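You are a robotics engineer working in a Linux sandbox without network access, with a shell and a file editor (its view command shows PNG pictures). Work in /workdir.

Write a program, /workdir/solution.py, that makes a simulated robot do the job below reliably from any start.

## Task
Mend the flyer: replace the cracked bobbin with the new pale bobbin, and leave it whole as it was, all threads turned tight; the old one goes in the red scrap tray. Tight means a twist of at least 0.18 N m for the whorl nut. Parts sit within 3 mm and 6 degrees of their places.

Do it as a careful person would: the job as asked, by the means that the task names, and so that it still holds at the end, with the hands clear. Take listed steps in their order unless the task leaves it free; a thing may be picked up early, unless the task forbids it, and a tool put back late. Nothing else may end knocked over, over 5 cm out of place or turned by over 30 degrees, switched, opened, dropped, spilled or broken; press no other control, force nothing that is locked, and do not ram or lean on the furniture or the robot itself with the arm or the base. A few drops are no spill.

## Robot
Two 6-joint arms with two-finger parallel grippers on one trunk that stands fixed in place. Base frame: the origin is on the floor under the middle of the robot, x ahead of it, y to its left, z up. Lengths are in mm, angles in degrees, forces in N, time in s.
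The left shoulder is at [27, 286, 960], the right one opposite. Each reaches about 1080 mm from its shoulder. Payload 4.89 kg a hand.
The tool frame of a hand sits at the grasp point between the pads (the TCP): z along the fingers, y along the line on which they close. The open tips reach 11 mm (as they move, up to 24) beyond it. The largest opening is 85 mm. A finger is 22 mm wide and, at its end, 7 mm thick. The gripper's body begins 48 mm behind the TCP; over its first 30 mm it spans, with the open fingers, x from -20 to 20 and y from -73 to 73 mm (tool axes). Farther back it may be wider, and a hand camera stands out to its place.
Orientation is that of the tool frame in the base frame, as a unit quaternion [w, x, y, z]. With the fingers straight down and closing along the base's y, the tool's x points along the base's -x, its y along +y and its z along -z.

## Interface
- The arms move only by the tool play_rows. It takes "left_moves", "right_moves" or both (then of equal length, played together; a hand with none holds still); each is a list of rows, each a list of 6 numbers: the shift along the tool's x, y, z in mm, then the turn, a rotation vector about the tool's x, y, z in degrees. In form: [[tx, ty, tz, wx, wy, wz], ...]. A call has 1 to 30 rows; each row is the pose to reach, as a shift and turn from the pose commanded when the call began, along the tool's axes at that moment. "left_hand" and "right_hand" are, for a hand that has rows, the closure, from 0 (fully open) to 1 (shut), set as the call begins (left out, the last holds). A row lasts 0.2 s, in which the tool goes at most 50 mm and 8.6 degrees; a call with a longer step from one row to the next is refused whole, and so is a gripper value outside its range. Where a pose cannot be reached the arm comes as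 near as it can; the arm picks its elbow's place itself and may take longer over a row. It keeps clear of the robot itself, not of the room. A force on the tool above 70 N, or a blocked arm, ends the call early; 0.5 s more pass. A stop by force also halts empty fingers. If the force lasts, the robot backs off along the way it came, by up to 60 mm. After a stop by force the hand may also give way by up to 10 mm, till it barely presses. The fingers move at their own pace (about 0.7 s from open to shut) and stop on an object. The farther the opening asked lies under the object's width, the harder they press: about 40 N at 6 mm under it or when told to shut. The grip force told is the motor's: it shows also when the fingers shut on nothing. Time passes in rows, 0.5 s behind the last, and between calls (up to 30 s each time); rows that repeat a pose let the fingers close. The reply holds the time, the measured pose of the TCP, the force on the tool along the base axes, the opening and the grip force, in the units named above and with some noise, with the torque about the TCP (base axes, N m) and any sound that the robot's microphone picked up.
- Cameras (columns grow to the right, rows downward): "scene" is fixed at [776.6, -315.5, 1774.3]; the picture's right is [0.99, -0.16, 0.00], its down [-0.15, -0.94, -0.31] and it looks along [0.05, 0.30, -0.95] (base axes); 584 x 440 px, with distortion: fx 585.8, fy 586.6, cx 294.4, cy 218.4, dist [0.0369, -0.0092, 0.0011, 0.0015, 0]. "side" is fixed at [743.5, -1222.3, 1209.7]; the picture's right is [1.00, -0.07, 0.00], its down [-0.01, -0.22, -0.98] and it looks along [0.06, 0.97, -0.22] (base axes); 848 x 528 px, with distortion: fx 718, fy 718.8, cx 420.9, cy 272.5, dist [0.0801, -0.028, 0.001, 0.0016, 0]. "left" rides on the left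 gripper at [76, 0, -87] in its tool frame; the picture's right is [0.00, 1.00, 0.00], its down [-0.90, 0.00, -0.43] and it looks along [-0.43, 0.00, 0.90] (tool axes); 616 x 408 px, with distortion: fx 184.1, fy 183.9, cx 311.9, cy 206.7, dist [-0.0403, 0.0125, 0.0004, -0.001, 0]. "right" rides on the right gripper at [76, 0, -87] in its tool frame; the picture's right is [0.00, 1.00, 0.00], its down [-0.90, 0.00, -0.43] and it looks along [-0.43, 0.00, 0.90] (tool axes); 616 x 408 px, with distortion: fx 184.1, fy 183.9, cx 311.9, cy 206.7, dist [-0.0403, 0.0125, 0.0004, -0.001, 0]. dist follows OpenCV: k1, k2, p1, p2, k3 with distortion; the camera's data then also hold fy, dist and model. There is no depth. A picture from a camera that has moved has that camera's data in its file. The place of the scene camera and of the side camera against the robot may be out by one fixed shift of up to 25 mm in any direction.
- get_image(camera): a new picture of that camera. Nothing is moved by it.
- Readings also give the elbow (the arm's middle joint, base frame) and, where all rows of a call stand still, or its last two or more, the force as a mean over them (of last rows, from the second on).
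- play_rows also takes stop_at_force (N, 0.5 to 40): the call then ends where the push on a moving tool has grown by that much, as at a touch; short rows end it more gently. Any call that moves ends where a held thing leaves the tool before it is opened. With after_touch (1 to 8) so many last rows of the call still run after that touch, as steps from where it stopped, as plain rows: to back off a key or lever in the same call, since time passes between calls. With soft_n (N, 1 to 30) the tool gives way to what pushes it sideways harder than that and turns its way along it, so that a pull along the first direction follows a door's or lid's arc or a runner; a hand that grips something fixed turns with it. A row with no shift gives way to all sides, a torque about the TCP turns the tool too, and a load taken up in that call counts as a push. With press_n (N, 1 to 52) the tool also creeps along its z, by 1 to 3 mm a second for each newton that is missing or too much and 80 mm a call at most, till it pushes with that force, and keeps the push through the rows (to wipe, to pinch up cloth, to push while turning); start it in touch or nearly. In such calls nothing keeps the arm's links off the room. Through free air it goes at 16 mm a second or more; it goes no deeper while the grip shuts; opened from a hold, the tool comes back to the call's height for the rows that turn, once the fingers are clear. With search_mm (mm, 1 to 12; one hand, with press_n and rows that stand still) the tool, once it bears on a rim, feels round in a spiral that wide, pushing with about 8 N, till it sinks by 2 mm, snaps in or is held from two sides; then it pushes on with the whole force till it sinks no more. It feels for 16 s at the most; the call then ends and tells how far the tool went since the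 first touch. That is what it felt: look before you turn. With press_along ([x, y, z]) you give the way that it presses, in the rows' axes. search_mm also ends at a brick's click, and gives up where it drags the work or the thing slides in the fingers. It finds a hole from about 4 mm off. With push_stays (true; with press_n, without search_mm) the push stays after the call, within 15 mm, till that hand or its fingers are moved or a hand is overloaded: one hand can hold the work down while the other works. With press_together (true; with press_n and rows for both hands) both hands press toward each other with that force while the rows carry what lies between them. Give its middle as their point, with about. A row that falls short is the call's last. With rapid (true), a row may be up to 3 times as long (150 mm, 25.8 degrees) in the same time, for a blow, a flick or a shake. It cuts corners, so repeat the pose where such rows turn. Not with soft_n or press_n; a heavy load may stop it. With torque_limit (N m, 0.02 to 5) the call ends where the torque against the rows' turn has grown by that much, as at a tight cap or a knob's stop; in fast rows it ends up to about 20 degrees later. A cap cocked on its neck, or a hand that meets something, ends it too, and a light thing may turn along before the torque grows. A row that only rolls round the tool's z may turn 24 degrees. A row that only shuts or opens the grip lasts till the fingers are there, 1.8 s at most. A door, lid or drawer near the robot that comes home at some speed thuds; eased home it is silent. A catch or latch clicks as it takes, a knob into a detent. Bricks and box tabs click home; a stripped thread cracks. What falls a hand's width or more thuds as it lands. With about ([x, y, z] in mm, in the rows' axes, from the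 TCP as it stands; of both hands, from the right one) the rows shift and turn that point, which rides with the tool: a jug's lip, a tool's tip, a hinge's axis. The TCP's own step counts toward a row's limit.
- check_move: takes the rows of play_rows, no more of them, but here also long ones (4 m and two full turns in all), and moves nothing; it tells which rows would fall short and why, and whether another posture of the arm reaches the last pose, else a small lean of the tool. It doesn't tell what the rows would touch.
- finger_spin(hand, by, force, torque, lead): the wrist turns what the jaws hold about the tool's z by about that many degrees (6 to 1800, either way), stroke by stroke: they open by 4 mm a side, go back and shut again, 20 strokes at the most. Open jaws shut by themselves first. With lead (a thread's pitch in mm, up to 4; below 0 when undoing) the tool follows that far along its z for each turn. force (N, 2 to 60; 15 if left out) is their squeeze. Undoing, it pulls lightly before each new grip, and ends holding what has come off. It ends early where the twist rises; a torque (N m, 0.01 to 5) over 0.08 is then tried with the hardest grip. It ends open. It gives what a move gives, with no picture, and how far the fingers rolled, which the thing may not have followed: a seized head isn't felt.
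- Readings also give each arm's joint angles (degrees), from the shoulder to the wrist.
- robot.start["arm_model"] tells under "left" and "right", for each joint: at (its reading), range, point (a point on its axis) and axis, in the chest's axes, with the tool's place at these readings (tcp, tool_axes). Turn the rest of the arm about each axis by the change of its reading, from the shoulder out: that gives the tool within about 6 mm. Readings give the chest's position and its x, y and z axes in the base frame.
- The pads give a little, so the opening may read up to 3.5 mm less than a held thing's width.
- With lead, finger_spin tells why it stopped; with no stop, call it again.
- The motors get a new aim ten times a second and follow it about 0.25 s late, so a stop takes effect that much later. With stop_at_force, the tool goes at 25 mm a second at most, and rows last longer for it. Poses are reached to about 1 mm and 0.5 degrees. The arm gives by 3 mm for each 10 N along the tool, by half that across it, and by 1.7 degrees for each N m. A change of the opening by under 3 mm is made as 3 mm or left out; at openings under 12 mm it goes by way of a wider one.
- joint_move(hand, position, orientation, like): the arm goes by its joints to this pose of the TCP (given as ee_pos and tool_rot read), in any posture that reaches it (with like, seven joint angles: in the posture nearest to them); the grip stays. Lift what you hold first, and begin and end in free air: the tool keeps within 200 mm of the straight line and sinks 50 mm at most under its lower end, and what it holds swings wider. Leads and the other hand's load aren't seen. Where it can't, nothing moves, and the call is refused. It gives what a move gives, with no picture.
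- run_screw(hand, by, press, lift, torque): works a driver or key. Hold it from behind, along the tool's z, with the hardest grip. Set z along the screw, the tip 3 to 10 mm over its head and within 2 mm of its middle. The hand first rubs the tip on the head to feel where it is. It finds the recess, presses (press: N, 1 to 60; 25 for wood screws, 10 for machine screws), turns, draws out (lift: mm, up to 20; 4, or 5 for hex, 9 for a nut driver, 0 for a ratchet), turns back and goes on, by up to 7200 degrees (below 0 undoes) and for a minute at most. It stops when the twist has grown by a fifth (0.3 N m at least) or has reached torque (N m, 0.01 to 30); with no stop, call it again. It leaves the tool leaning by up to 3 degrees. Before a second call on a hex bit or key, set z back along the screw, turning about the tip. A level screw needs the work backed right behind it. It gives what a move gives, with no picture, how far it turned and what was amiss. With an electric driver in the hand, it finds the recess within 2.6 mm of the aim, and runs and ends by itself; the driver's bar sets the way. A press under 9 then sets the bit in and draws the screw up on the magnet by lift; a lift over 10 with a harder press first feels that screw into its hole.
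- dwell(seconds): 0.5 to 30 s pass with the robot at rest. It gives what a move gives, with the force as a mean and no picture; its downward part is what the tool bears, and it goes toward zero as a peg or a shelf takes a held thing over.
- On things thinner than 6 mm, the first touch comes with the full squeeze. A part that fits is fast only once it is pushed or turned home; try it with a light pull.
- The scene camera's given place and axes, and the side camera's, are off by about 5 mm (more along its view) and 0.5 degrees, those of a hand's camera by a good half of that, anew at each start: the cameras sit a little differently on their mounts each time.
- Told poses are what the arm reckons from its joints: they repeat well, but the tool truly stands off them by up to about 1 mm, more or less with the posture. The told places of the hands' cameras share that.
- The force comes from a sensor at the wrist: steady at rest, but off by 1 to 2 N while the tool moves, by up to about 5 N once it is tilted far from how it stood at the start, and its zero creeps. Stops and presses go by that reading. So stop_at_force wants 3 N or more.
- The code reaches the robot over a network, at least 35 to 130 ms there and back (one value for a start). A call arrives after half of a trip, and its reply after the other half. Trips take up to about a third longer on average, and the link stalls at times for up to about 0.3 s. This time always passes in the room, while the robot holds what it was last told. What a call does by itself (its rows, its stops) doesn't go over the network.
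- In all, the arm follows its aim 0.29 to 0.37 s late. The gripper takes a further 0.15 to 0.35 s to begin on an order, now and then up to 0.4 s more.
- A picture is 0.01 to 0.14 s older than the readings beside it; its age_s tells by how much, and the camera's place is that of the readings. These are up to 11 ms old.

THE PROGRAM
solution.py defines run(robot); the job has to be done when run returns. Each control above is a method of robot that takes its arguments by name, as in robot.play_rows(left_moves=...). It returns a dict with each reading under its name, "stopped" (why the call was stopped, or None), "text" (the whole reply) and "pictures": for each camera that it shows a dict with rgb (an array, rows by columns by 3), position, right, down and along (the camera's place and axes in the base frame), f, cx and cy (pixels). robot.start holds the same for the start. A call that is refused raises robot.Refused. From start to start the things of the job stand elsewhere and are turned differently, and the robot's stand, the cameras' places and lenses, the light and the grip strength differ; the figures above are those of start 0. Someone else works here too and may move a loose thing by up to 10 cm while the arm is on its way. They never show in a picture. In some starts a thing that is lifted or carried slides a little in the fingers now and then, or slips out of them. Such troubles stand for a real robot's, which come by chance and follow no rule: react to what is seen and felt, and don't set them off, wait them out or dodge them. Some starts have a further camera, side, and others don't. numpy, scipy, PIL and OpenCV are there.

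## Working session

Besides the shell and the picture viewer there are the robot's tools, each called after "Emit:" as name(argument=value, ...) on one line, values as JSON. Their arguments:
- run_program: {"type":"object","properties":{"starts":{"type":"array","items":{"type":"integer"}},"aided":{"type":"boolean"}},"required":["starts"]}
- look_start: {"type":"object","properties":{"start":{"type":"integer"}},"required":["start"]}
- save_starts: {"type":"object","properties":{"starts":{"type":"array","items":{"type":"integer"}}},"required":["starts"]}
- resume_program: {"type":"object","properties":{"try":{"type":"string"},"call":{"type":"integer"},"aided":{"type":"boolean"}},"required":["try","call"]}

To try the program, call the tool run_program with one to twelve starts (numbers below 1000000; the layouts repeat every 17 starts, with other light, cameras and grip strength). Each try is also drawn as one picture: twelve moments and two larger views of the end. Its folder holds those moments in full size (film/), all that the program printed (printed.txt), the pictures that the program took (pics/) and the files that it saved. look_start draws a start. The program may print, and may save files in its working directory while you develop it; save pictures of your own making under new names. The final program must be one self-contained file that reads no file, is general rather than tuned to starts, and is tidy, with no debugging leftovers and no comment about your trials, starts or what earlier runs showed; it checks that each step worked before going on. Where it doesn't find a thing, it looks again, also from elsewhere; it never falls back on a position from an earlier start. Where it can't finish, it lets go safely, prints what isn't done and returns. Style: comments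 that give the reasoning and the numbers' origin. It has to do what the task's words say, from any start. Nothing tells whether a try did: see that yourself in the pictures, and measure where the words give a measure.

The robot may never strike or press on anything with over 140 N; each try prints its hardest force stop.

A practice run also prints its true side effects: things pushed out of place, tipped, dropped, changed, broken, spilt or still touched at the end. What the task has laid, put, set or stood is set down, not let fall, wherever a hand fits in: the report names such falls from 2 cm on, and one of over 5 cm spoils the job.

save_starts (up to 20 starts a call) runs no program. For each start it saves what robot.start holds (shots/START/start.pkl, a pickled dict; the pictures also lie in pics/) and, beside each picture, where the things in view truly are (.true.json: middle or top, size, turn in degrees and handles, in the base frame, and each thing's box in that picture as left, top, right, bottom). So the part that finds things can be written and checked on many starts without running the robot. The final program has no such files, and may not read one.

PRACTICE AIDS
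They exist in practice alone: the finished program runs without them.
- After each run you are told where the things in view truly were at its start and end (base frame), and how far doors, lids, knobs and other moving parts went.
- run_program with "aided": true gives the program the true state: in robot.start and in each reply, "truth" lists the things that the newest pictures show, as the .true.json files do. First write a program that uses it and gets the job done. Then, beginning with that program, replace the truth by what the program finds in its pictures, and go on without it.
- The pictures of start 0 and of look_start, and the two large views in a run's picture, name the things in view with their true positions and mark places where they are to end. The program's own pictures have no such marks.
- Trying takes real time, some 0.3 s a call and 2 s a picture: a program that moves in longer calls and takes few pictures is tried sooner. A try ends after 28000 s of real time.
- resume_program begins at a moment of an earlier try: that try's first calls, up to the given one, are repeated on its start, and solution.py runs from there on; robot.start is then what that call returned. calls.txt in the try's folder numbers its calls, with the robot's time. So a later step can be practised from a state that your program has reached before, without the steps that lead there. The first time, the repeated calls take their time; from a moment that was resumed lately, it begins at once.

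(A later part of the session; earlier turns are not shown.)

```bash
cd /workdir && cat src/a_vision.py
```

```text
"""Mend the spinning flyer: swap its cracked bobbin for the pale one.

The flyer stands on a wooden block with its spindle upright. The leaflet beside it gives the
stack, from below: bobbin, nylon spacer, grooved whorl (wide step down), whorl nut (collar down).
One hand unscrews the nut, parks nut, whorl and spacer on the work board, stands the cracked
bobbin in the scrap tray, builds the stack up again and tightens the nut by the wrist's torque.
The other hand only helps with a part that has rolled out of reach or landed upside down.

Things are found by fitting their known outlines to the edges in the pictures.
Lengths are in mm, angles in degrees, forces in N and torques in N m; places are in the base frame.
"""
from contextlib import suppress
from dataclasses import dataclass
from functools import cached_property, lru_cache
from itertools import count, product

import cv2
import numpy as np
from scipy.optimize import least_squares
from scipy.spatial.transform import Rotation

UP = np.array([0.0, 0.0, 1.0])

# The workplace. Sizes are (length, width, height).
BOARD_SIZE = (700.0, 340.0, 8.0)
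BLOCK_SIZE = (150.0, 110.0, 28.0)       # the flyer's wooden block; the spindle is at its middle
TRAY_SIZE = (128.0, 128.0, 30.0)
TRAY_FLOOR = 4.0
WORK_HEIGHT = 748.0                     # the board on a 740 mm table: a guess until it is touched
SPINDLE_TIP = 177.0                     # above the board
# What a hand must keep off, as (height of the top, size): spindle, U-shaped frame, the thumb screw
# on either side, and the block, taken 4 mm lower so that a part lying on it can still be gripped.
FLYER_BULK = ((SPINDLE_TIP, (10, 10, 150)), (121, (128, 18, 80)), (22, (16, 136, 22)), (24, (150, 110, 24)))

# The nut.
PITCH, THREAD_LENGTH = 1.0, 6.0         # M6, right-handed
STROKE = 329.0                          # nearly all that the wrist can turn
TIGHT = 0.30                            # 0.18 is asked, and the wrist's reading scatters by 0.03

# The hands.
PARKED = np.array([420.0, 470.0, 1180.0])       # the left hand, before its shoulder and out of the way
MEETING = np.array([500.0, 0.0, 1130.0])        # where the hands meet, with their wrists above the flyer
STANDOFF = 45.0                                 # the straight way to and from a part
LANDING = 10.0                                  # leaning fingers may touch down that much before their load
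ATTEMPTS = 7

# Shares of a part's outline that lie on edges. A part gives 0.7 to 0.9, clutter mostly under 0.5.
SURE, LIKELY = 0.62, 0.55

# Colours, as ranges of log(red / green), log(green / blue) and log(brightness / the board's),
# after the camera's cast is taken out by the board's blue. White is (0, 0).
BOARD_TINT = np.array([-0.25, -0.19])
BLUE = ((-0.60, -0.12), (-0.40, -0.06), (-1.2, 0.45))
WOOD = ((0.08, 0.30), (0.20, 0.42), (-0.25, 0.7))
RED = ((0.60, 2.00), (-0.10, 0.30), (-2.5, 0.1))


class Stuck(Exception):
    """The job cannot go on; the text says why."""


class Setback(Exception):
    """A step has failed in a way that a new look and another try may mend."""


# ------------------------------------------------------------------------------------ geometry

def unit(vectors):
    return vectors / np.maximum(np.linalg.norm(vectors, axis=-1, keepdims=True), 1e-9)


def bearing(degrees):
    """The level unit vector that points this many degrees left of the base's x."""
    return np.array([np.cos(np.radians(degrees)), np.sin(np.radians(degrees)), 0.0])


def azimuth(vector):
    return float(np.degrees(np.arctan2(vector[1], vector[0])))


def apart(a, b):
    """Level distance."""
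    return np.linalg.norm(np.asarray(a)[..., :2] - np.asarray(b)[..., :2], axis=-1)


def at_height(point, z):
    return np.array([point[0], point[1], z], float)


def square_grid(half, step):
    ticks = np.arange(-(half // step), half // step + 1) * step
    return np.stack(np.meshgrid(ticks, ticks, [0.0]), axis=-1)[:, :, 0]


@dataclass
class Box:
    """An upright box, by the middle of its top face."""
    top: np.ndarray
    yaw: float
    size: tuple

    @property
    def axes(self):
        return np.array([bearing(self.yaw), bearing(self.yaw + 90), UP])

    def inset(self, points):
        """How far points lie inside the outline, seen from above (below 0: outside)."""
        local = np.abs((points - self.top) @ self.axes[:2].T)
        return (np.array(self.size[:2]) / 2 - local).min(axis=-1)

    def distance(self, points):
        """Signed distance of points from the box."""
        half = np.array(self.size) / 2
        beyond = np.abs((points - self.top + half[2] * UP) @ self.axes.T) - half
        return np.linalg.norm(np.maximum(beyond, 0), axis=-1) + np.minimum(beyond.max(axis=-1), 0)

    def outline(self):
        """Points and tangents along the edges of the top face."""
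        along = np.linspace(-0.9, 0.9, 25)[:, None]
        a, b = self.axes[:2] * np.array(self.size[:2])[:, None] / 2
        points = np.vstack([a + along * b, along * b - a, b + along * a, along * a - b])
        return self.top + points, np.repeat(unit(np.array([b, a])), 2 * len(along), axis=0)


@dataclass
class Pose:
    """Where a round part is: its middle, and its axis from foot to top."""
    centre: np.ndarray
    axis: np.ndarray

    @property
    def lean(self):
        return float(np.degrees(np.arccos(np.clip(self.axis[2], -1, 1))))


@dataclass(frozen=True)
class Part:
    """A turned part with a bore. Heights along its axis count from its middle."""
    name: str
    steps: tuple        # (from, to, radius) of each cylinder, from the foot up
    bore: float         # radius
    colour: tuple
    seat: float         # height of its middle above the board when it is on the spindle
    rim: float          # height of the middle of the rim that the fingers take
    bite: float         # how far the fingertips go past that: they stay 2.5 mm or more off its foot
    reversible: bool    # both ends are alike

    @property
    def half(self):
        return self.steps[-1][1]

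    @property
    def radius(self):
        return max(radius for _, _, radius in self.steps)

    @property
    def opening(self):
        """The gap with which the fingers come and go: 8 mm clear on either side."""
        return 2 * self.radius + 16

    def depth_below(self, axis):
        """How far its lowest point lies under its middle."""
        level = np.sqrt(max(0.0, 1 - axis[2] ** 2))
        return max(r * level - z * axis[2] for low, high, r in self.steps for z in (low, high))

    def distance(self, pose, points):
        """Signed distance of points from the part (a little short off its corners)."""
        offset = points - pose.centre
        z = offset @ pose.axis
        r = np.sqrt(np.maximum((offset ** 2).sum(axis=-1) - z ** 2, 0))
        return np.min([np.maximum(r - radius, np.maximum(low - z, z - high))
                       for low, high, radius in self.steps], axis=0)

    def hides(self, pose, points, eye):
        """Which of the points the part hides from the eye."""
        way = np.arange(1.5, np.linalg.norm(points - pose.centre, axis=1).max() + 50, 1.5)
        rays = points[:, None] + way[:, None] * unit(eye - points)[:, None]
        return (self.distance(pose, rays) < -0.3).any(axis=1)

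    def circles(self, pose, eye, rings, each=32):
        """Points and tangents of the circles (height, radius) about the axis."""
        side = unit(np.cross(pose.axis, eye - pose.centre))
        angles = np.linspace(0, 2 * np.pi, each, endpoint=False)[:, None]
        radial = np.cos(angles) * np.cross(side, pose.axis) + np.sin(angles) * side
        points = np.vstack([pose.centre + z * pose.axis + r * radial for z, r in rings])
        return points, np.tile(np.cross(pose.axis, radial), (len(rings), 1))

    def outline(self, pose, eye):
        """Points and tangents of all that draws an edge: mouths of the bore, corners, flanks."""
        rings = [(-self.half, self.bore), (self.half, self.bore)]
        radii = [0] + [radius for _, _, radius in self.steps] + [0]
        for (low, high, radius), below, above in zip(self.steps, radii, radii[2:]):
            rings += [(z, radius) for z, next_to in ((low, below), (high, above)) if radius > next_to]
        points, tangents = self.circles(pose, eye, rings)
        across = np.cross(pose.axis, eye - pose.centre)
        side, front = unit(across), unit(np.cross(across, pose.axis))
        flanks = []
        for (low, high, radius), sign in product(self.steps, (-1, 1)):
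            cos = min(1.0, radius / max(np.linalg.norm(across), 1e-9))
            radial = cos * front + sign * np.sqrt(1 - cos ** 2) * side
            flanks += [pose.centre + z * pose.axis + radius * radial
                       for z in np.arange(low + 1.5, high, 3.0)]
        return np.vstack([points, flanks]), np.vstack([tangents, [pose.axis] * len(flanks)])

    def skin(self, pose, eye):
        """Points of the surface that show its colour to the eye, away from the outline."""
        sight = unit(eye - pose.centre)
        patches = []
        if abs(sight @ pose.axis) > 0.4:
            end = -1 if sight @ pose.axis > 0 else 0
            z = np.sign(sight @ pose.axis) * self.half
            patches.append(self.circles(pose, eye, [(z, (self.steps[end][2] + self.bore) / 2)], 16)[0])
        if abs(sight @ pose.axis) < 0.7:
            rings = [(z, r) for low, high, r in self.steps for z in np.arange(low + 3, high - 1, 3.0)]
            patches.append(self.circles(pose, eye, rings, 1)[0])
        return np.vstack(patches)

    def resting_axes(self):
        """The ways in which it can lie on a level surface."""
        lying = [bearing(a) for a in range(0, 180 if self.reversible else 360, 12)]
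        return [UP] + ([] if self.reversible else [-UP]) + lying


BOBBIN_STEPS = ((-40, -31.5, 28), (-31.5, 31.5, 11), (31.5, 40, 28))
OLD_BOBBIN = Part("cracked bobbin", BOBBIN_STEPS, bore=5.7, seat=96, rim=35.5, bite=11, reversible=True,
                  colour=((0.02, 0.18), (0.02, 0.17), (-1.0, 0.25)))
NEW_BOBBIN = Part("pale bobbin", BOBBIN_STEPS, bore=5.7, seat=96, rim=35.5, bite=11, reversible=True,
                  colour=((-0.03, 0.23), (0.05, 0.40), (0.0, 0.9)))
SPACER = Part("nylon spacer", ((-4, 4, 12.9),), bore=5.8, seat=140, rim=0.5, bite=2, reversible=True,
              colour=((-0.09, 0.07), (-0.07, 0.09), (-0.2, 1.0)))
WHORL = Part("grooved whorl", ((-9, -2, 28), (-2, 9, 20.4)), bore=3.8, seat=154, rim=-4, bite=2,
             reversible=False, colour=((0.26, 0.65), (0.12, 0.42), (-1.0, 0.25)))
NUT = Part("whorl nut", ((-7, -3, 8), (-3, 7, 12.6)), bore=3.8, seat=170, rim=2, bite=6,
           reversible=False, colour=((-0.04, 0.30), (0.20, 1.10), (-0.9, 0.9)))


# -------------------------------------------------------------------------------------- seeing

class View:
    """A picture with its camera. mount corrects the told place (mm) and axes (degrees)."""
    DIRECTIONS = 8      # edges are told apart by their direction, in so many classes

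    def __init__(self, picture, mount=np.zeros(6)):
        self.picture, self.mount = picture, mount
        self.axes = np.array([picture["right"], picture["down"], picture["along"]], float)
        self.eye = picture["position"] + mount[:3] @ self.axes
        self.image = cv2.GaussianBlur(np.asarray(picture["rgb"], np.float32), (0, 0), 0.6)
        self.open = np.zeros(self.image.shape[:2], np.uint8)     # 1 where the room shows
        self.open[2:-2, 2:-2] = 1

    def mask(self, corners):
        """Leave out what lies behind the convex body with these corners."""
        hull = cv2.convexHull(self.project(corners).round().astype(np.int32))
        cv2.fillConvexPoly(self.open, hull, 0)
        cv2.polylines(self.open, [hull], True, 0, 3)

    def project(self, points, mount=None):
        mount = self.mount if mount is None else mount
        seen = (points - self.picture["position"]) @ self.axes.T - mount[:3]
        seen = seen @ Rotation.from_rotvec(mount[3:], degrees=True).as_matrix()
        depth = np.maximum(seen[..., 2], 1.0)
        x, y = np.clip(seen[..., 0] / depth, -3, 3), np.clip(seen[..., 1] / depth, -3, 3)
        k1, k2, p1, p2, k3 = self.picture.get("dist", np.zeros(5))
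        r2 = np.minimum(x * x + y * y, 5.0)     # the lens model holds only within the picture
        gain = 1 + r2 * (k1 + r2 * (k2 + r2 * k3))
        u = x * gain + 2 * p1 * x * y + p2 * (r2 + 2 * x * x)
        v = y * gain + p1 * (r2 + 2 * y * y) + 2 * p2 * x * y
        return np.stack([self.picture["cx"] + self.picture["f"] * u,
                         self.picture["cy"] + self.picture.get("fy", self.picture["f"]) * v], axis=-1)

    def pixel_size(self, point):
        return max((point - self.eye) @ self.axes[2], 50.0) / self.picture["f"]

    def read(self, layer, pixels):
        """Nearest values of a layer, which may be finer than the picture."""
        scale = layer.shape[0] / self.open.shape[0]
        index = ((pixels + 0.5) * scale).astype(int)
        return layer[index[..., 1].clip(0, layer.shape[0] - 1), index[..., 0].clip(0, layer.shape[1] - 1)]

    @cached_property
    def tint(self):
        """Each pixel in the terms of the colour ranges. The largest blue patch is the board."""
        red, green, blue = np.log(self.image + 5).transpose(2, 0, 1)
        tint = np.dstack([red - green, green - blue, green])
        smooth = cv2.blur(tint, (5, 5))
        bluish = (smooth[..., 0] + smooth[..., 1] < -0.27) & (smooth[..., 1] < -0.05) & (green > 4)
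        patches, labels, stats, _ = cv2.connectedComponentsWithStats(bluish.astype(np.uint8))
        if patches < 2:
            return tint - (0, 0, np.median(green))
        board = labels == 1 + stats[1:, cv2.CC_STAT_AREA].argmax()
        return tint - np.median(smooth[board], axis=0) + (*BOARD_TINT, 0)

    def likeness(self, colour):
        """1 where a pixel has the colour, fading to 0 outside its ranges."""
        low, high = np.array(colour).T
        beyond = np.maximum(0, np.maximum(low - self.tint, self.tint - high)) / (0.04, 0.04, 0.15)
        if high[2] > 0.6:       # a light thing may be burnt out, and then shows no colour
            beyond[self.image[..., 1] > 245] = 0
        return np.exp(-0.5 * (beyond ** 2).sum(axis=-1)).astype(np.float32)

    @cached_property
    def edge_distance(self):
        """Pixels to the nearest edge of each direction, on a grid of half pixels."""
        fine = cv2.resize(self.image, None, fx=2, fy=2, interpolation=cv2.INTER_CUBIC)
        dx, dy = cv2.Sobel(fine, cv2.CV_32F, 1, 0), cv2.Sobel(fine, cv2.CV_32F, 0, 1)
        channel = (dx ** 2 + dy ** 2).argmax(axis=2)[..., None]
        dx, dy = (np.take_along_axis(d, channel, 2)[..., 0] for d in (dx, dy))
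        # Sobel gives 4 for one grey level a pixel here; the grain stays under 4 levels.
        edges = cv2.Canny(dx.astype(np.int16), dy.astype(np.int16), 16, 28, L2gradient=True) > 0
        direction = np.arctan2(dy, dx) / np.pi
        layers = []
        for k in range(self.DIRECTIONS):
            alike = np.abs((direction - k / self.DIRECTIONS + 0.5) % 1 - 0.5) < 1.1 / self.DIRECTIONS
            layers.append(cv2.distanceTransform((~(edges & alike)).astype(np.uint8), cv2.DIST_L2, 3))
        return np.array(layers) / 2

    def normals(self, points, tangents, mount=None):
        along = unit(self.project(points + 0.1 * tangents, mount) - self.project(points, mount))
        return np.column_stack([-along[:, 1], along[:, 0]])

    def edge_match(self, points, tangents, shifts, slack):
        """For each shift of an outline, the share of it within about slack pixels of an edge."""
        normals = self.normals(points, tangents)
        classes = np.round(np.arctan2(normals[:, 1], normals[:, 0]) / np.pi * self.DIRECTIONS)
        pixels = self.project(shifts[:, None] + points)
        misses = np.zeros(pixels.shape[:2])
        for k, layer in enumerate(self.edge_distance):
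            these = classes % self.DIRECTIONS == k
            misses[:, these] = self.read(layer, pixels[:, these])
        shown = self.read(self.open, pixels)
        hits = (np.exp(-0.5 * (misses / slack) ** 2) * shown).sum(axis=1)
        return hits / np.maximum(shown.sum(axis=1), 0.6 * len(points))

    def snap(self, points, tangents, reach, mount=None):
        """The strongest edge within reach pixels across the outline, at each of its points.

        Gives the edges' pixels and the outline's normals, which are zero where there is no edge.
        """
        pixels, normals = self.project(points, mount), self.normals(points, tangents, mount)
        offsets = np.arange(-reach - 0.75, reach + 0.8, 0.25)
        lines = (pixels[:, None] + offsets[:, None] * normals[:, None]).astype(np.float32)
        colours = cv2.remap(self.image, lines[..., 0], lines[..., 1], cv2.INTER_CUBIC)
        slope = np.linalg.norm(colours[:, 4:] - colours[:, :-4], axis=2)
        inner = slope[:, 1:-1]
        peaks = inner * (inner >= slope[:, :-2]) * (inner >= slope[:, 2:])
        edges = pixels + offsets[3:-3][peaks.argmax(axis=1)][:, None] * normals
        found = (peaks.max(axis=1) > 6) * self.read(self.open, edges) * self.read(self.open, pixels)
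        return edges, normals * found[:, None]


def fit_edges(views, model, shown, spread, reaches, mount=lambda change: None):
    """The change of a model's numbers that lays its outline on the edges in all the views.

    model(change, view) gives points and tangents, shown(change, view, points) those not hidden.
    spread is how far each number may be off; reaches are the search widths of the rounds.
    """
    change = np.zeros(len(spread))
    for reach in reaches:
        targets = []
        for view in views:
            points, tangents = model(change, view)
            edges, normals = view.snap(points, tangents, reach, mount(change))
            targets.append((view, edges, normals * shown(change, view, points)[:, None]))

        def misses(trial, targets=targets):
            across = [((view.project(model(trial, view)[0], mount(trial)) - edges) * normals).sum(axis=1)
                      for view, edges, normals in targets]
            return np.concatenate(across + [0.3 * trial / spread] * 4)

        change = least_squares(misses, change, loss="cauchy", f_scale=max(0.4, reach / 3),
                               diff_step=None, xtol=1e-3, ftol=1e-4).x
    return change


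def find_box(view, colour, size, top, radius, yaws, allowed=None):
    """The box within radius of top that has the colour inside its edges and not outside, or None."""
    step, band = 3.0, 12.0
    margin = np.hypot(size[0], size[1]) / 2 + band
    grid = top + square_grid(radius + margin, step)
    pixels = view.project(grid)
    plan = (view.read(view.likeness(colour), pixels) - 0.5) * view.read(view.open, pixels)
    usable = (apart(grid, top) <= radius) & (True if allowed is None else allowed(grid))
    best, found = 0.25, None    # a clear box gives 0.6 to 0.8, a half hidden one 0.3
    for yaw in yaws:
        inset = Box(np.zeros(3), yaw, size).inset(square_grid(margin, step))
        inside, outside = (inset > 0) & (inset < band), (inset <= 0) & (inset > -band)
        kernel = inside / inside.sum() - outside / outside.sum()
        match = np.where(usable, cv2.filter2D(plan.astype(np.float32), -1, kernel), -1)
        if match.max() > best:
            best, found = match.max(), Box(grid.reshape(-1, 3)[match.argmax()].copy(), yaw, size)
    return found


def match_part(view, part, pose, shifts=np.zeros((1, 3)), slack=0.8, likeness=None):
    """How well the part's outline and colour agree with the view (0 to 1), for each shift."""
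    likeness = view.likeness(part.colour) if likeness is None else likeness
    colour = view.read(likeness, view.project(shifts[:, None] + part.skin(pose, view.eye))).mean(axis=1)
    match = np.zeros(len(shifts))
    likely = colour > 0.25
    if likely.any():
        points, tangents = part.outline(pose, view.eye)
        shown = ~part.hides(pose, points, view.eye)
        match[likely] = view.edge_match(points[shown], tangents[shown], shifts[likely], slack)
    return match * np.minimum(1, colour / 0.7)


def fit_part(views, part, pose, shifts, swings, reaches=(3, 1.5, 1.5)):
    """Refine a pose. Each of shifts moves its middle and each of swings its axis, by as much as
    they may be off."""
    ways = np.array([[*shift, 0, 0, 0] for shift in shifts] + [[0, 0, 0, *swing] for swing in swings])

    def moved(change):
        return Pose(pose.centre + change @ ways[:, :3], unit(pose.axis + change @ ways[:, 3:]))

    return moved(fit_edges(views, lambda change, view: part.outline(moved(change), view.eye),
                           lambda change, view, points: ~part.hides(moved(change), points, view.eye),
                           np.ones(len(ways)), reaches))


def fit_resting(views, part, pose, reaches=(3, 1.5, 1.5)):
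    """Refine a pose that keeps its height and its lean."""
    return fit_part(views, part, pose, 10 * np.eye(3)[:2], [0.2 * np.cross(UP, pose.axis)], reaches)


def search_part(view, part, near, radius, axes, floor, most=3):
    """The likeliest poses of the part within radius of near, as (match, pose), the best first.

    floor(points) is the height of what it would lie on. The outline changes with the line of
    sight, so it is drawn anew for each tile of the area.
    """
    likeness = view.likeness(part.colour) * view.open
    tile = min(60.0, 2.0 * radius)
    tiles = near + square_grid(radius + tile / 2 - 1, tile).reshape(-1, 3)
    found = []
    for middle in tiles[apart(tiles, near) < radius + tile / 2]:
        middle = at_height(middle, floor(middle))
        step = 1.5 * view.pixel_size(middle + part.half * UP)
        shifts = square_grid((tile + step) / 2, step).reshape(-1, 3)
        shifts[:, 2] = floor(middle + shifts) - middle[2]
        for axis in axes:
            centre = middle + part.depth_below(axis) * UP
            match = match_part(view, part, Pose(centre, axis), shifts, 1.3, likeness)
            if match.max() > 0:
                found.append((match.max(), Pose(centre + shifts[match.argmax()], axis)))
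    found.sort(key=lambda entry: -entry[0])
    poses = []
    for _, pose in found:
        if len(poses) < most and not any(apart(pose.centre, other.centre) < 10
                                          and pose.axis @ other.axis > 0.8 for other in poses):
            poses.append(pose)
    poses = [fit_resting([view], part, pose, (2, 1.5)) for pose in poses]
    return sorted(((match_part(view, part, pose, likeness=likeness)[0], pose) for pose in poses),
                  key=lambda entry: -entry[0])
```

```bash
cd /workdir && cat src/b_hand.py src/c_bench.py; cat dev/harness.py
```

```text
# -------------------------------------------------------------------------------------- moving

def finger_reach(gap):
    """How far the fingertips stand beyond the TCP; they swing forward as they close."""
    return float(np.interp(gap, [0, 26, 40, 56, 70, 85], [23.8, 23.6, 22.4, 19.7, 16.2, 10.8]))


def gripper_pieces(gap):
    """Corners of the gripper's convex pieces in the tool frame: two pads, two links, the body."""
    tip, inner = finger_reach(gap), gap / 2
    pad = list(product((-11, 11), (inner, inner + 7), (tip, tip - 38)))
    link = [(x * side, y, z) for side in (-1, 1) for x, y, z in (
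        (11, inner + 8, tip - 12), (13, inner + 22, tip - 40), (13, inner, tip - 38),
        (20, max(inner + 31, 62), -55), (20, 73, -78), (20, 10, -78))]
    body = np.array(list(product((-20, 20), (-40, 40), (-48, -78))))
    return [np.array(piece) * (1, side, 1) for piece in (pad, link) for side in (-1, 1)] + [body]


@lru_cache
def hand_spheres(gap):
    """The whole hand as spheres (x, y, z, radius) in the tool frame."""
    points = np.vstack([(piece[:, None] + piece).reshape(-1, 3) / 2 for piece in gripper_pieces(gap)])
    housing = [(0, 0, -110, 42), (0, 0, -150, 45), (0, 0, -190, 45), (45, 0, -110, 20)]
    camera = [(76, y, -97, 22) for y in (-22, 0, 22)]
    return np.vstack([np.pad(np.unique(points, axis=0), ((0, 0), (0, 1))), housing, camera])


def tool_pose(pose, held, closing):
    """The tool's position and rotation at which a part, held so, is at pose."""
    def frame(axis, across):
        normal = unit(np.cross(axis, across))
        return np.column_stack([axis, np.cross(normal, axis), normal])

    rotation = frame(pose.axis, closing) @ frame(held.axis, np.eye(3)[1]).T
    return pose.centre - rotation @ held.centre, rotation


class Hand:
    """One arm with its gripper and camera."""
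    # From the arm model: upper arm and forearm together, then the wrist's three links.
    STRETCH, SIDEWAYS, KNUCKLE, TOOL = 817.0, 134.0, 100.0, 242.0
    ROLL_LIMIT = 166.0      # the last joint turns 175 either way
    OPEN = 85.0

    def __init__(self, robot, side):
        self.robot, self.side, self.reply = robot, side, robot.start
        self.sign = 1 if side == "left" else -1
        self.shoulder = np.add(robot.start["chest position"], robot.start["arm_model"][side]["point"][0])
        self.mount, self.calibrated = np.zeros(6), False
        self.load, self.held = None, None       # the part in the fingers, and its pose in the tool frame

    def reading(self, name):
        return np.array(self.reply[f"{self.side}_{name}"], float)

    @property
    def position(self):
        return self.reading("ee_pos")

    @property
    def rotation(self):
        return Rotation.from_quat(np.roll(self.reading("tool_rot"), -1)).as_matrix()

    @property
    def gap(self):
        return float(self.reading("finger_gap"))

    @property
    def load_pose(self):
        return Pose(self.position + self.rotation @ self.held.centre, self.rotation @ self.held.axis)

    def hold(self, part, pose):
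        """Note that the fingers have shut on the part, which is at pose."""
        self.load = part
        self.held = Pose((pose.centre - self.position) @ self.rotation, pose.axis @ self.rotation)
        self.check_load()

    def check_load(self):
        part = self.load
        if part and (abs(self.gap - 2 * part.radius) > 5 or self.reading("grip_force") < 5
                     or "left the tool" in (self.reply["stopped"] or "")):
            self.load = None
            raise Setback(f"the {part.name} is not in the fingers")

    def wrist(self, position, pointing):
        """The wrist's three joints, from the tool back, and the axis of the middle one.

        That axis shrinks from unit length to zero as the wrist nears its singular posture.
        """
        last = position - self.TOOL * pointing
        swing = np.degrees(np.arcsin(min(1.0, self.SIDEWAYS / apart(last, self.shoulder))))
        across = bearing(azimuth(last - self.shoulder) + self.sign * swing + 90)
        bend = np.cross(pointing, across)
        middle = last - self.KNUCKLE * unit(bend)
        return np.array([last, middle, middle + self.sign * self.SIDEWAYS * across]), bend

    def slack(self, position, pointing=-UP):
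        """How far the arm is from being stretched, folded up or singular there."""
        joints, bend = self.wrist(position, pointing)
        span = np.linalg.norm(joints[2] - self.shoulder)
        return min(self.STRETCH - span, span - 190, 1000 * (np.linalg.norm(bend) - 0.45))

    def roll(self, position, rotation):
        """The last joint's angle at a pose, about the tool's z."""
        bend = self.wrist(position, rotation[:, 2])[1]
        return float(np.degrees(np.arctan2(bend @ rotation[:, 1], -bend @ rotation[:, 0])))

    def rolled(self, position, roll, pointing=-UP):
        """The rotation with that angle; at 0 the camera is on the side of the shoulder."""
        back = -unit(self.wrist(position, pointing)[1])
        x = Rotation.from_rotvec(roll * pointing, degrees=True).apply(back)
        return np.column_stack([x, np.cross(pointing, x), pointing])

    def within_reach(self, position):
        """The nearest place at that height where the hand can point straight down."""
        outward = bearing(azimuth(position - self.shoulder))
        places = (position + shift * outward for shift in sorted(range(-900, 400, 10), key=abs))
        return next(place for place in places if self.slack(place) > 20)

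    def play(self, rows, gap=None, **options):
        """Play rows; True if a touch or a torque that was asked for has ended them."""
        options[f"{self.side}_moves"] = np.asarray(rows, float).tolist()
        if gap is not None:
            options[f"{self.side}_hand"] = float(np.clip(1 - gap / self.OPEN, 0, 1))
        self.reply = self.robot.play_rows(**options)
        self.check_load()
        stopped = self.reply["stopped"]
        if stopped and "asked" not in stopped:
            raise Setback(f"the {self.side} arm was stopped: {stopped}")
        return bool(stopped)

    def grip(self, gap):
        self.load = None
        self.play([np.zeros(6)], gap)

    def move(self, position, rotation=None, step=45.0, **options):
        """Go in a straight line; True if a touch has ended the move.

        The last joint goes straight from its angle to the new one, so it never meets its limits.
        """
        start, before = self.position, self.rotation
        after = before if rotation is None else rotation
        swing = Rotation.align_vectors([after[:, 2]], [before[:, 2]])[0].as_rotvec()
        rolls = self.roll(start, before), self.roll(position, after)
        for rows in count(int(np.linalg.norm(position - start) / step) + 1):
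            shares = np.linspace(0, 1, rows + 1)
            points = start + np.outer(shares, position - start)
            pointing = Rotation.from_rotvec(np.outer(shares, swing)).apply(before[:, 2])
            frames = Rotation.from_matrix(
                list(map(self.rolled, points, np.interp(shares, (0, 1), rolls), pointing)))
            if np.degrees((frames[:-1].inv() * frames[1:]).magnitude()).max() < 8.4:
                break
            if rows > 300:
                raise Stuck(f"the {self.side} arm has no smooth way to {position.round()}")
        for first in range(0, rows, 20):        # 20 rows turn by less than half a turn
            these, origin = slice(first + 1, first + 21), frames[first].inv()
            if self.play(np.hstack([origin.apply(points[these] - points[first]),
                                    (origin * frames[these]).as_rotvec(degrees=True)]), **options):
                return True
            if np.linalg.norm(self.position - points[these][-1]) > 8:
                raise Setback(f"the {self.side} arm fell short of {position.round()}")
        return False

    def settle(self, position, rotation, **options):
        """Move, and take out the error that a long move leaves."""
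        self.move(position, rotation, **options)
        if np.linalg.norm(self.position - position) > 0.5:
            self.move(position, rotation)

    def feel(self, position, rotation=None, step=2.0, force=4.0):
        """Creep toward a place; True at a touch. Rows of 2 mm overrun it by 3 mm, or 10 N."""
        return self.move(position, rotation, step, stop_at_force=force)

    def twist(self, angle, step=23.6, lead=0.0, **options):
        """Roll about the tool's z, and advance by lead for each turn; True if a torque has ended it."""
        rows = int(np.ceil(abs(angle) / step))
        each = np.array([0, 0, lead / 360, 0, 0, 1]) * angle / max(rows, 1)
        return any(self.play(np.outer(range(1, min(30, rows - done) + 1), each), **options)
                   for done in range(0, rows, 30))

    def look(self, past_load=True):
        """A view from the hand's camera, without the gripper and, if wanted, without its load."""
        view = View(self.robot.get_image(camera=self.side)["pictures"][self.side], self.mount)
        for piece in gripper_pieces(self.gap):
            view.mask(self.position + piece @ self.rotation.T)
        if self.load and past_load:
            view.mask(self.load.outline(self.load_pose, view.eye)[0])
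        return view


# ------------------------------------------------------------------------------- the workplace

class Bench:
    """What is known of the workplace, and the choices that follow from it."""

    def __init__(self, board, flyer, tray):
        self.board, self.flyer, self.tray = board, flyer, tray
        self.stack = {part: part.seat for part in (OLD_BOBBIN, SPACER, WHORL, NUT)}     # with their heights
        self.loose = {}                                                                 # with their poses

    @classmethod
    def seen_in(cls, view):
        """The bench if the view shows board, flyer and tray, else None."""
        middle = view.eye + view.axes[2] * (WORK_HEIGHT - view.eye[2]) / view.axes[2][2]
        board = find_box(view, BLUE, BOARD_SIZE, middle, 450, range(0, 180, 2))
        if not board:
            return None
        flyer, tray = (find_box(view, colour, size, board.top + size[2] * UP, 380, range(0, 180, 4),
                                lambda points: board.inset(points) > 0)
                       for colour, size in ((WOOD, BLOCK_SIZE), (RED, TRAY_SIZE)))
        if not (flyer and tray):
            return None
        bench = cls(board, flyer, tray)
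        for match, pose in search_part(view, NEW_BOBBIN, board.top, 400, [UP], lambda _: bench.level)[:1]:
            if match > SURE:
                bench.loose[NEW_BOBBIN] = pose
        return bench

    @property
    def level(self):
        return self.board.top[2]

    def set_level(self, level):
        rise = level - self.level
        for point in [self.board.top, self.flyer.top, self.tray.top] + [p.centre for p in self.loose.values()]:
            point[2] += rise

    def on_spindle(self, height):
        return at_height(self.flyer.top, self.level + height)

    def seat(self, part):
        return Pose(self.on_spindle(part.seat), UP)

    @property
    def poses(self):
        return {part: Pose(self.on_spindle(height), UP) for part, height in self.stack.items()} | self.loose

    def forget(self, part):
        self.stack.pop(part, None)
        self.loose.pop(part, None)

    def remember(self, part, pose):
        if apart(pose.centre, self.flyer.top) < part.bore:
            self.stack[part] = max(part.seat, pose.centre[2] - self.level)
        else:
            self.loose[part] = pose

    def floor(self, points, margin=0.0):
        """The height of block, tray floor, board or table under the points."""
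        over = [box.inset(points) > -margin for box in (self.flyer, self.tray, self.board)]
        return self.level + np.select(over, [BLOCK_SIZE[2], TRAY_FLOOR, 0], -BOARD_SIZE[2])

    def resting(self, part, point, axis=UP, above=0.0):
        return Pose(at_height(point, self.floor(point) + part.depth_below(axis) + above), axis)

    def room(self, points, but=None):
        """The distance of the points from all that stands on the board, but for one part."""
        fixed = [Box(self.on_spindle(top), self.flyer.yaw, size).distance(points) for top, size in FLYER_BULK]
        walls = np.maximum(np.abs(self.tray.inset(points) - 2) - 2, points[..., 2] - self.tray.top[2])
        parts = [part.distance(pose, points) for part, pose in self.poses.items() if part is not but]
        return np.min(fixed + [walls] + parts, axis=0)

    def before_leaflet(self, points, part, pose):
        """The distance of the points from the leaflet, wherever it may stand.

        It stands 25 mm or more behind the board, and behind the part, and leans back by 25 degrees.
        """
        back = self.board.axes[1] * np.sign(self.board.axes[1] @ self.board.top)
        foot = max(self.board.top @ back + BOARD_SIZE[1] / 2 + 25, pose.centre @ back + part.radius + 4)
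        lean = np.radians(25)
        return (foot - points @ back) * np.cos(lean) + (points[..., 2] - self.level) * np.sin(lean)

    def in_sight(self, points, eye):
        rays = points[:, None] + np.arange(6.0, 220, 4)[:, None] * unit(eye - points)[:, None]
        return self.room(rays).min(axis=1) > 0

    def track(self, box, colour, views):
        """Follow a box, which may have been moved by 100 mm; False if the views don't show it."""
        found = (find_box(view, colour, box.size, box.top, 130, box.yaw + np.arange(-40, 41, 4))
                 for view in views)
        rough = next(filter(None, found), None)
        if not rough:
            return False

        def moved(change):
            return Box(rough.top + (*change[:2], 0), rough.yaw + change[2], box.size)

        fine = moved(fit_edges(views, lambda change, view: moved(change).outline(),
                               lambda change, view, points: self.in_sight(points, view.eye),
                               np.array([10, 10, 5]), (5, 3, 1.5, 1.5)))
        box.top, box.yaw = fine.top, fine.yaw
        return True

    def find(self, part, views, near):
        """The part's pose, if two of the views agree on it within 200 mm of near; else None."""
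        guesses = [self.seat(part)]
        for view in views:
            guesses += [pose for _, pose in search_part(view, part, near, 200, part.resting_axes(), self.floor)]
        best, found = SURE, None
        for guess in guesses:
            pose = self.settled(part, fit_part(views, part, guess, 10 * np.eye(3), 0.2 * np.eye(3)))
            match = sorted(match_part(view, part, pose)[0] for view in views)[-2]
            if match > best:
                best, found = match, pose
        return found

    def settled(self, part, pose):
        """The pose, made exact if the part lies flat or on its side within what pictures can tell."""
        axis = -pose.axis if part.reversible and pose.axis[2] < 0 else pose.axis
        doubt = 2.5 / np.hypot(part.radius, part.half)
        for exact in (UP, -UP, bearing(azimuth(axis))):
            if np.linalg.norm(axis - exact) < doubt:
                rest = self.resting(part, pose.centre, exact)
                return rest if abs(rest.centre[2] - pose.centre[2]) < 4 else Pose(pose.centre, exact)
        return Pose(pose.centre, axis)

    def free_spot(self, part, hands):
        """A spot on the board with room around it, off the edges and in reach of the hands."""
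        spots = self.board.top + square_grid(350, 15).reshape(-1, 3)
        spots = spots[self.board.inset(spots) > 45]
        slack = np.array([min(hand.slack(spot + height * UP) for hand in hands for height in (20, 285))
                          for spot in spots])
        room = self.room(spots + 4 * UP, part)
        merit = (np.minimum(room, 110) + 3 * np.minimum(room, 70) + 3 * np.minimum(slack, 20)
                 + 0.6 * np.minimum(self.board.inset(spots), 130) - 0.1 * apart(spots, self.flyer.top))
        return spots[merit.argmax()]

    def ease(self, hand, part, pose, position, rotation):
        """How well the hand can get to a tool pose at the part: the more the better; 0 if not."""
        pointing, roll = rotation[:, 2], abs(hand.roll(position, rotation))
        back = position - STANDOFF * pointing
        way = [position, (position + back) / 2, back, at_height(back, max(back[2], self.travel_height(part)))]
        slack = min(hand.slack(place, pointing) for place in way)
        if slack < 12 or roll > Hand.ROLL_LIMIT:
            return 0.0
        spheres = np.vstack([hand_spheres(part.opening), hand_spheres(2 * part.radius - 3)])
        points = np.array([np.vstack([place + spheres[:, :3] @ rotation.T, hand.wrist(place, pointing)[0]])
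                           for place in way])
        radii = np.append(spheres[:, 3], [65] * 3)
        if (points[..., 2] - radii - self.floor(points, 2)).min() < 2.2:
            return 0.0
        room = (np.minimum(self.room(points, part), self.before_leaflet(points, part, pose)) - radii).min()
        return 0.0 if room < 2.5 else min(room, 25) + min(slack, 200) / 20 + (180 - roll) / 20

    def approach(self, hand, part, pose, held):
        """The best tool pose for the part at pose, held so, or None. The fingers close level."""
        upright = abs(pose.axis[2]) > 0.999
        closings = range(0, 360, 15) if upright else azimuth(pose.axis) + np.array([-90, 90])
        choices = [tool_pose(pose, held, bearing(closing)) for closing in closings]
        ease = [self.ease(hand, part, pose, *choice) if choice[1][2, 2] < -0.4 else 0 for choice in choices]
        return choices[np.argmax(ease)] if max(ease) > 0 else None

    def plan(self, part, goals, hands, steepest=180):
        """A hand, a hold and one of the goals such that the part can be taken and put there."""
        pose = self.poses[part]
        for hand, held in product(hands, holds(part, pose.lean, steepest)):
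            if self.approach(hand, part, pose, held):
                for goal in goals:
                    if self.approach(hand, part, goal, held):
                        return hand, held, goal
        return None

    def travel_height(self, load=None):
        """The height of the TCP at which the hand and its load pass over the spindle."""
        return self.level + SPINDLE_TIP + max(60, 25 + 2 * load.half if load else 0)


def holds(part, lean=0.0, steepest=180):
    """Ways to hold a part that leans so, as its pose in the tool frame; upright fingers first.

    A hand that leans keeps its lower corner off the floor by taking the rim with that corner.
    """
    pitches = sorted(range(-steepest, steepest + 1, 10), key=lambda pitch: abs(abs(pitch) - lean))
    for pitch, bite, shift in product(pitches, (part.bite, part.bite / 2), (0, -6, 6)):
        axis = np.array([np.sin(np.radians(pitch)), 0, -np.cos(np.radians(pitch))])
        rim = np.array([shift, 0, finger_reach(2 * part.radius) - bite])
        yield Pose(rim - part.rim * axis, axis)


# ======================================================================= development harness
import sys as _sys, pickle as _pickle, time as _time, traceback as _tb, functools as _ft
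_plain_run = run
class _Proxy:
    def __init__(s, robot):
        s.r = robot; s.start = robot.start; s.Refused = robot.Refused; s.log = []; s.T = {}; s.last = robot.start; s.n = 0; s.job = None; s.hook = None
        s.note(robot.start)
    def note(s, r):
        t = r.get('truth')
        if t: s.T.update({x['name']: x for x in (t['things'] if isinstance(t, dict) else t)})
    def who(s):
        f = _sys._getframe(2); n = []
        while f:
            if f.f_code.co_name not in ('w', 'play', 'run', 'persist', 'look'): n.append(f.f_code.co_name)
            f = f.f_back
        return '<'.join(n[:3])
    def play_rows(s, **kw):
        side = 'left' if 'left_moves' in kw else 'right'
        if s.hook: kw = s.hook(s, side, kw) or kw
        r = s.last = s.r.play_rows(**kw); s.n += 1; s.note(r)
        extra = [l for l in r['text'].split('\n') if not l.startswith(('left_', 'right_', 'chest', 'clock', 'right joints', 'left joints', 'stopped in row'))]
        print(f"   . {s.n} t{r['clock']} {side[0]} {s.who()} n{len(kw[side+'_moves'])} p{r[side+'_ee_pos']} F{r[side+'_contact_force']} M{r[side+'_moment'][2]} gap{r[side+'_finger_gap']}/{r[side+'_grip_force']} j{r[side+'_joint angles'][6]}", (r['stopped'] or '')[:60], *extra)
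        if r['stopped'] and 'asked' not in r['stopped']: print('STOP', r['stopped'])
        for l in extra:
            if 'short' in l or 'heard' in l: print('NOTE', s.n, s.who(), l[:300])
        return r
    def get_image(s, camera):
        r = s.r.get_image(camera=camera); s.n += 1; s.note(r)
        h = {x.side: x for x in s.job.hands}.get(camera)
        s.log.append(dict(n=s.n, tag=s.who(), cam=camera, pic=r['pictures'][camera], truth=dict(s.T), p=h and h.position, R=h and h.rotation, gap=h and h.gap, mount=h.mount if h else np.zeros(6),
                          bench=s.job.bench and [(b.top.copy(), b.yaw, b.size) for b in (s.job.bench.board, s.job.bench.flyer, s.job.bench.tray)]))
        return r
def _show(v):
    if isinstance(v, Part): return v.name
    if isinstance(v, Pose): return f'Pose({v.centre.round(1)},{v.axis.round(2)})'
    if isinstance(v, Box): return f'Box({v.top.round(1)},{v.yaw:.1f})'
    if isinstance(v, Hand): return v.side
    if isinstance(v, (list, tuple)): return '[' + ','.join(filter(None, map(_show, v))) + ']'
    if isinstance(v, (View, Job, Bench)) or callable(v): return ''
    if isinstance(v, (np.ndarray, float)): return str(np.round(v, 2))
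    return str(v)
def _trace(P, owner, name):
    f = getattr(owner, name)
    def w(*a, **k):
        n0 = P.n
        r = f(*a, **k)
        part = next((x for x in a if isinstance(x, Part)), None) or next((x.load for x in a if isinstance(x, Hand) and x.load), None)
        t = part and P.T.get(part.name)
        more = f"truth {t['centre']} {t['tilt']}" if t else ''
        if name == 'track': a = a[:2]
        if name == 'calibrate': more = f"mount {a[1].mount.round(2)} {_show(a[0].bench.flyer)} {_show(a[0].bench.board)} truth {P.T.get('whorl nut', {}).get('centre')}"
        if name in ('follow_slide', 'pick') and a[1].load: more += f' held {_show(a[1].held)} at {a[1].load_pose.centre.round(1)}'
        print(f"[{n0}-{P.n} t{P.last['clock']}] {name}{_show(a)} -> {_show(r)} {more}")
        return r
    setattr(owner, name, w)
def _prepare(robot):
    _sys.stdout = open('out.txt', 'w', buffering=1); np.set_printoptions(suppress=True, linewidth=200)
    P = _Proxy(robot)
    init = Job.__init__
    def w(s, r): init(s, r); P.job = s
    Job.__init__ = w
    for n in 'calibrate watch_part pick set_down slide_on follow_slide locate search_near hand_over rearrange unscrew screw_on'.split(): _trace(P, Job, n)
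    for n in 'track plan free_spot'.split(): _trace(P, Bench, n)
    return P
def run(robot):
    P = _prepare(robot); t0 = _time.process_time()
    P.hook = globals().get('_hook')
    try: globals().get('_scenario', _plain_run)(P)
    except Exception: _tb.print_exc(file=_sys.stdout); print('CRASH')
    finally:
        print('cpu', round(_time.process_time() - t0), 'calls', P.n, 'pics', len(P.log), 'clock', P.last['clock'])
        _pickle.dump(P.log, open('log.pkl', 'wb'))
```

```bash
cd /workdir && grep -v '^   \.' runs/010_start25/out.txt | cut -c1-260; sed -n '/ \. 6[4-9] /p' runs/010_start25/out.txt | cut -c1-260; ls runs/010_start25
```

```text
[3-3 t4.3] free_spot[None,[right]] -> [498.14 147.17 748.  ] 
[9-9 t21.8] track[Box([573.9  -3.7 776.4],5.7)] -> True 
[18-18 t32.1] track[Box([644.6 -18.2 748.4],134.3)] -> True 
[6-18 t32.1] calibrate[right] -> None mount [-0.17  0.98 -3.02  0.34  0.32  0.11] Box([570.8  -3.5 776.4],5.8) Box([644.6 -18.2 748.4],134.3) truth [570.0, -4.0, 918.0]
[18-18 t32.1] free_spot[whorl nut,[right]] -> [494.62 146.79 748.4 ] truth [570.0, -4.0, 918.0] 0
[18-18 t32.1] plan[whorl nut,[Pose([494.6 146.8 765.4],[0. 0. 1.])],[right],60] -> [right,Pose([ 0.   0.  19.6],[ 0.  0. -1.]),Pose([494.6 146.8 765.4],[0. 0. 1.])] truth [570.0, -4.0, 918.0] 0
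[21-21 t39.5] track[Box([570.8  -3.5 776.4],5.9)] -> True 
[23-65 t131.7] unscrew[] -> None 
[18-65 t131.7] pick[right,whorl nut,Pose([ 0.   0.  19.6],[ 0.  0. -1.])] -> True truth [570.0, -4.0, 928.0] 0 held Pose([-0.  -0.3 19.7],[ 0. -0. -1.]) at [570.8  -3.4 928.7]
STOP stopped in row 18 (right hand): the held thing left the tool; the commanded pose is now the measured one
NOTE 68 move<travel<set_down heard: thud
Setback: the whorl nut is not in the fingers.
[76-76 t147.4] track[Box([570.4  -4.3 776.4],5.8)] -> True 
[68-76 t147.4] search_near[whorl nut,[495.1 147.7 985.4]] -> Pose([658.4 175.2 755.4],[-0. -0. -1.]) truth [658.0, 175.0, 755.0] 180
[85-85 t187.8] track[Box([570.2  -3.8 776.4],5.9)] -> True 
[76-85 t187.8] search_near[whorl nut,[658.41 175.16 755.4 ]] -> Pose([658.3 174.8 755.4],[0. 0. 1.]) truth [658.0, 175.0, 755.0] 180
[68-85 t187.8] locate[whorl nut] -> None truth [658.0, 175.0, 755.0] 180
[85-85 t187.8] free_spot[whorl nut,[right]] -> [494.62 146.79 748.4 ] truth [658.0, 175.0, 755.0] 180
[85-85 t187.8] plan[whorl nut,[Pose([494.6 146.8 765.4],[0. 0. 1.])],[right],60] -> [right,Pose([ 0.   0.  19.6],[ 0.  0. -1.]),Pose([494.6 146.8 765.4],[0. 0. 1.])] truth [658.0, 175.0, 755.0] 180
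[88-89 t221.5] watch_part[right,whorl nut,Pose([658.3 174.8 755.4],[0. 0. 1.])] -> Pose([658.3 175.4 755.4],[ 0.  0. -1.]) truth [658.0, 175.0, 755.0] 180
[85-89 t221.5] pick[right,whorl nut,Pose([ 0.   0.  19.6],[ 0.  0. -1.])] -> False truth [658.0, 175.0, 755.0] 180
[89-89 t221.5] plan[whorl nut,[Pose([494.6 146.8 765.4],[0. 0. 1.])],[right],60] -> None truth [658.0, 175.0, 755.0] 180
[89-89 t221.5] free_spot[whorl nut,[right,left]] -> [494.62 146.79 748.4 ] truth [658.0, 175.0, 755.0] 180
[89-89 t221.5] plan[whorl nut,[Pose([494.6 146.8 765.4],[0. 0. 1.])],[right,left]] -> None truth [658.0, 175.0, 755.0] 180
[89-89 t221.5] plan[whorl nut,[Pose([494.6 146.8 765.4],[0. 0. 1.]),Pose([494.6 146.8 765.4],[-0. -0. -1.]),Pose([494.6 146.8 771. ],[1. 0. 0.]),Pose([494.6 146.8 771. ],[0.98 0.21 0.  ]),Pose([494.6 146.8 771. ],[0.91 0.41 0.  ]),Pose([494.6 146.8 771. ],[0.8
Stopped: the whorl nut lies where no hand can take it. Not done: take off the whorl nut, take off the grooved whorl, take off the nylon spacer, scrap the cracked bobbin, put on the pale bobbin, put on the nylon spacer, put on the grooved whorl, put on and tigh
cpu 69 calls 91 pics 16 clock 235.6
   . 64 t130.5 r thread_holds<unscrew<pick n2 p[570.6, -3.7, 946.4] F[-0.1, 0.0, -0.8] M-0.02 gap26.4/43.9 j-164.6 
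   . 65 t131.7 r thread_holds<unscrew<pick n2 p[571.0, -3.7, 948.4] F[0.5, -0.1, -1.6] M-0.03 gap26.4/43.9 j-164.6 
   . 66 t132.9 r move<feel<lift_off n2 p[570.6, -3.8, 956.8] F[0.3, -0.2, -1.4] M-0.03 gap26.4/43.8 j-164.6 
   . 67 t133.9 r move<travel<set_down n1 p[570.6, -3.9, 985.9] F[0.3, -0.1, -0.2] M-0.02 gap26.4/43.9 j-164.6 
   . 68 t138.5 r move<travel<set_down n18 p[495.1, 147.7, 985.4] F[0.9, -0.7, 0.1] M-0.01 gap0.0/23.1 j-3.3 stopped in row 18 (right hand): the held thing left the tool heard: thud
   . 69 t142.5 r move<travel<look_around n16 p[495.1, 147.9, 985.6] F[-0.1, -0.1, -0.3] M-0.02 gap85.1/0.0 j-134.9 
calls.txt
film
film.png
log.pkl
out.txt
pics
printed.txt
solution.py
```

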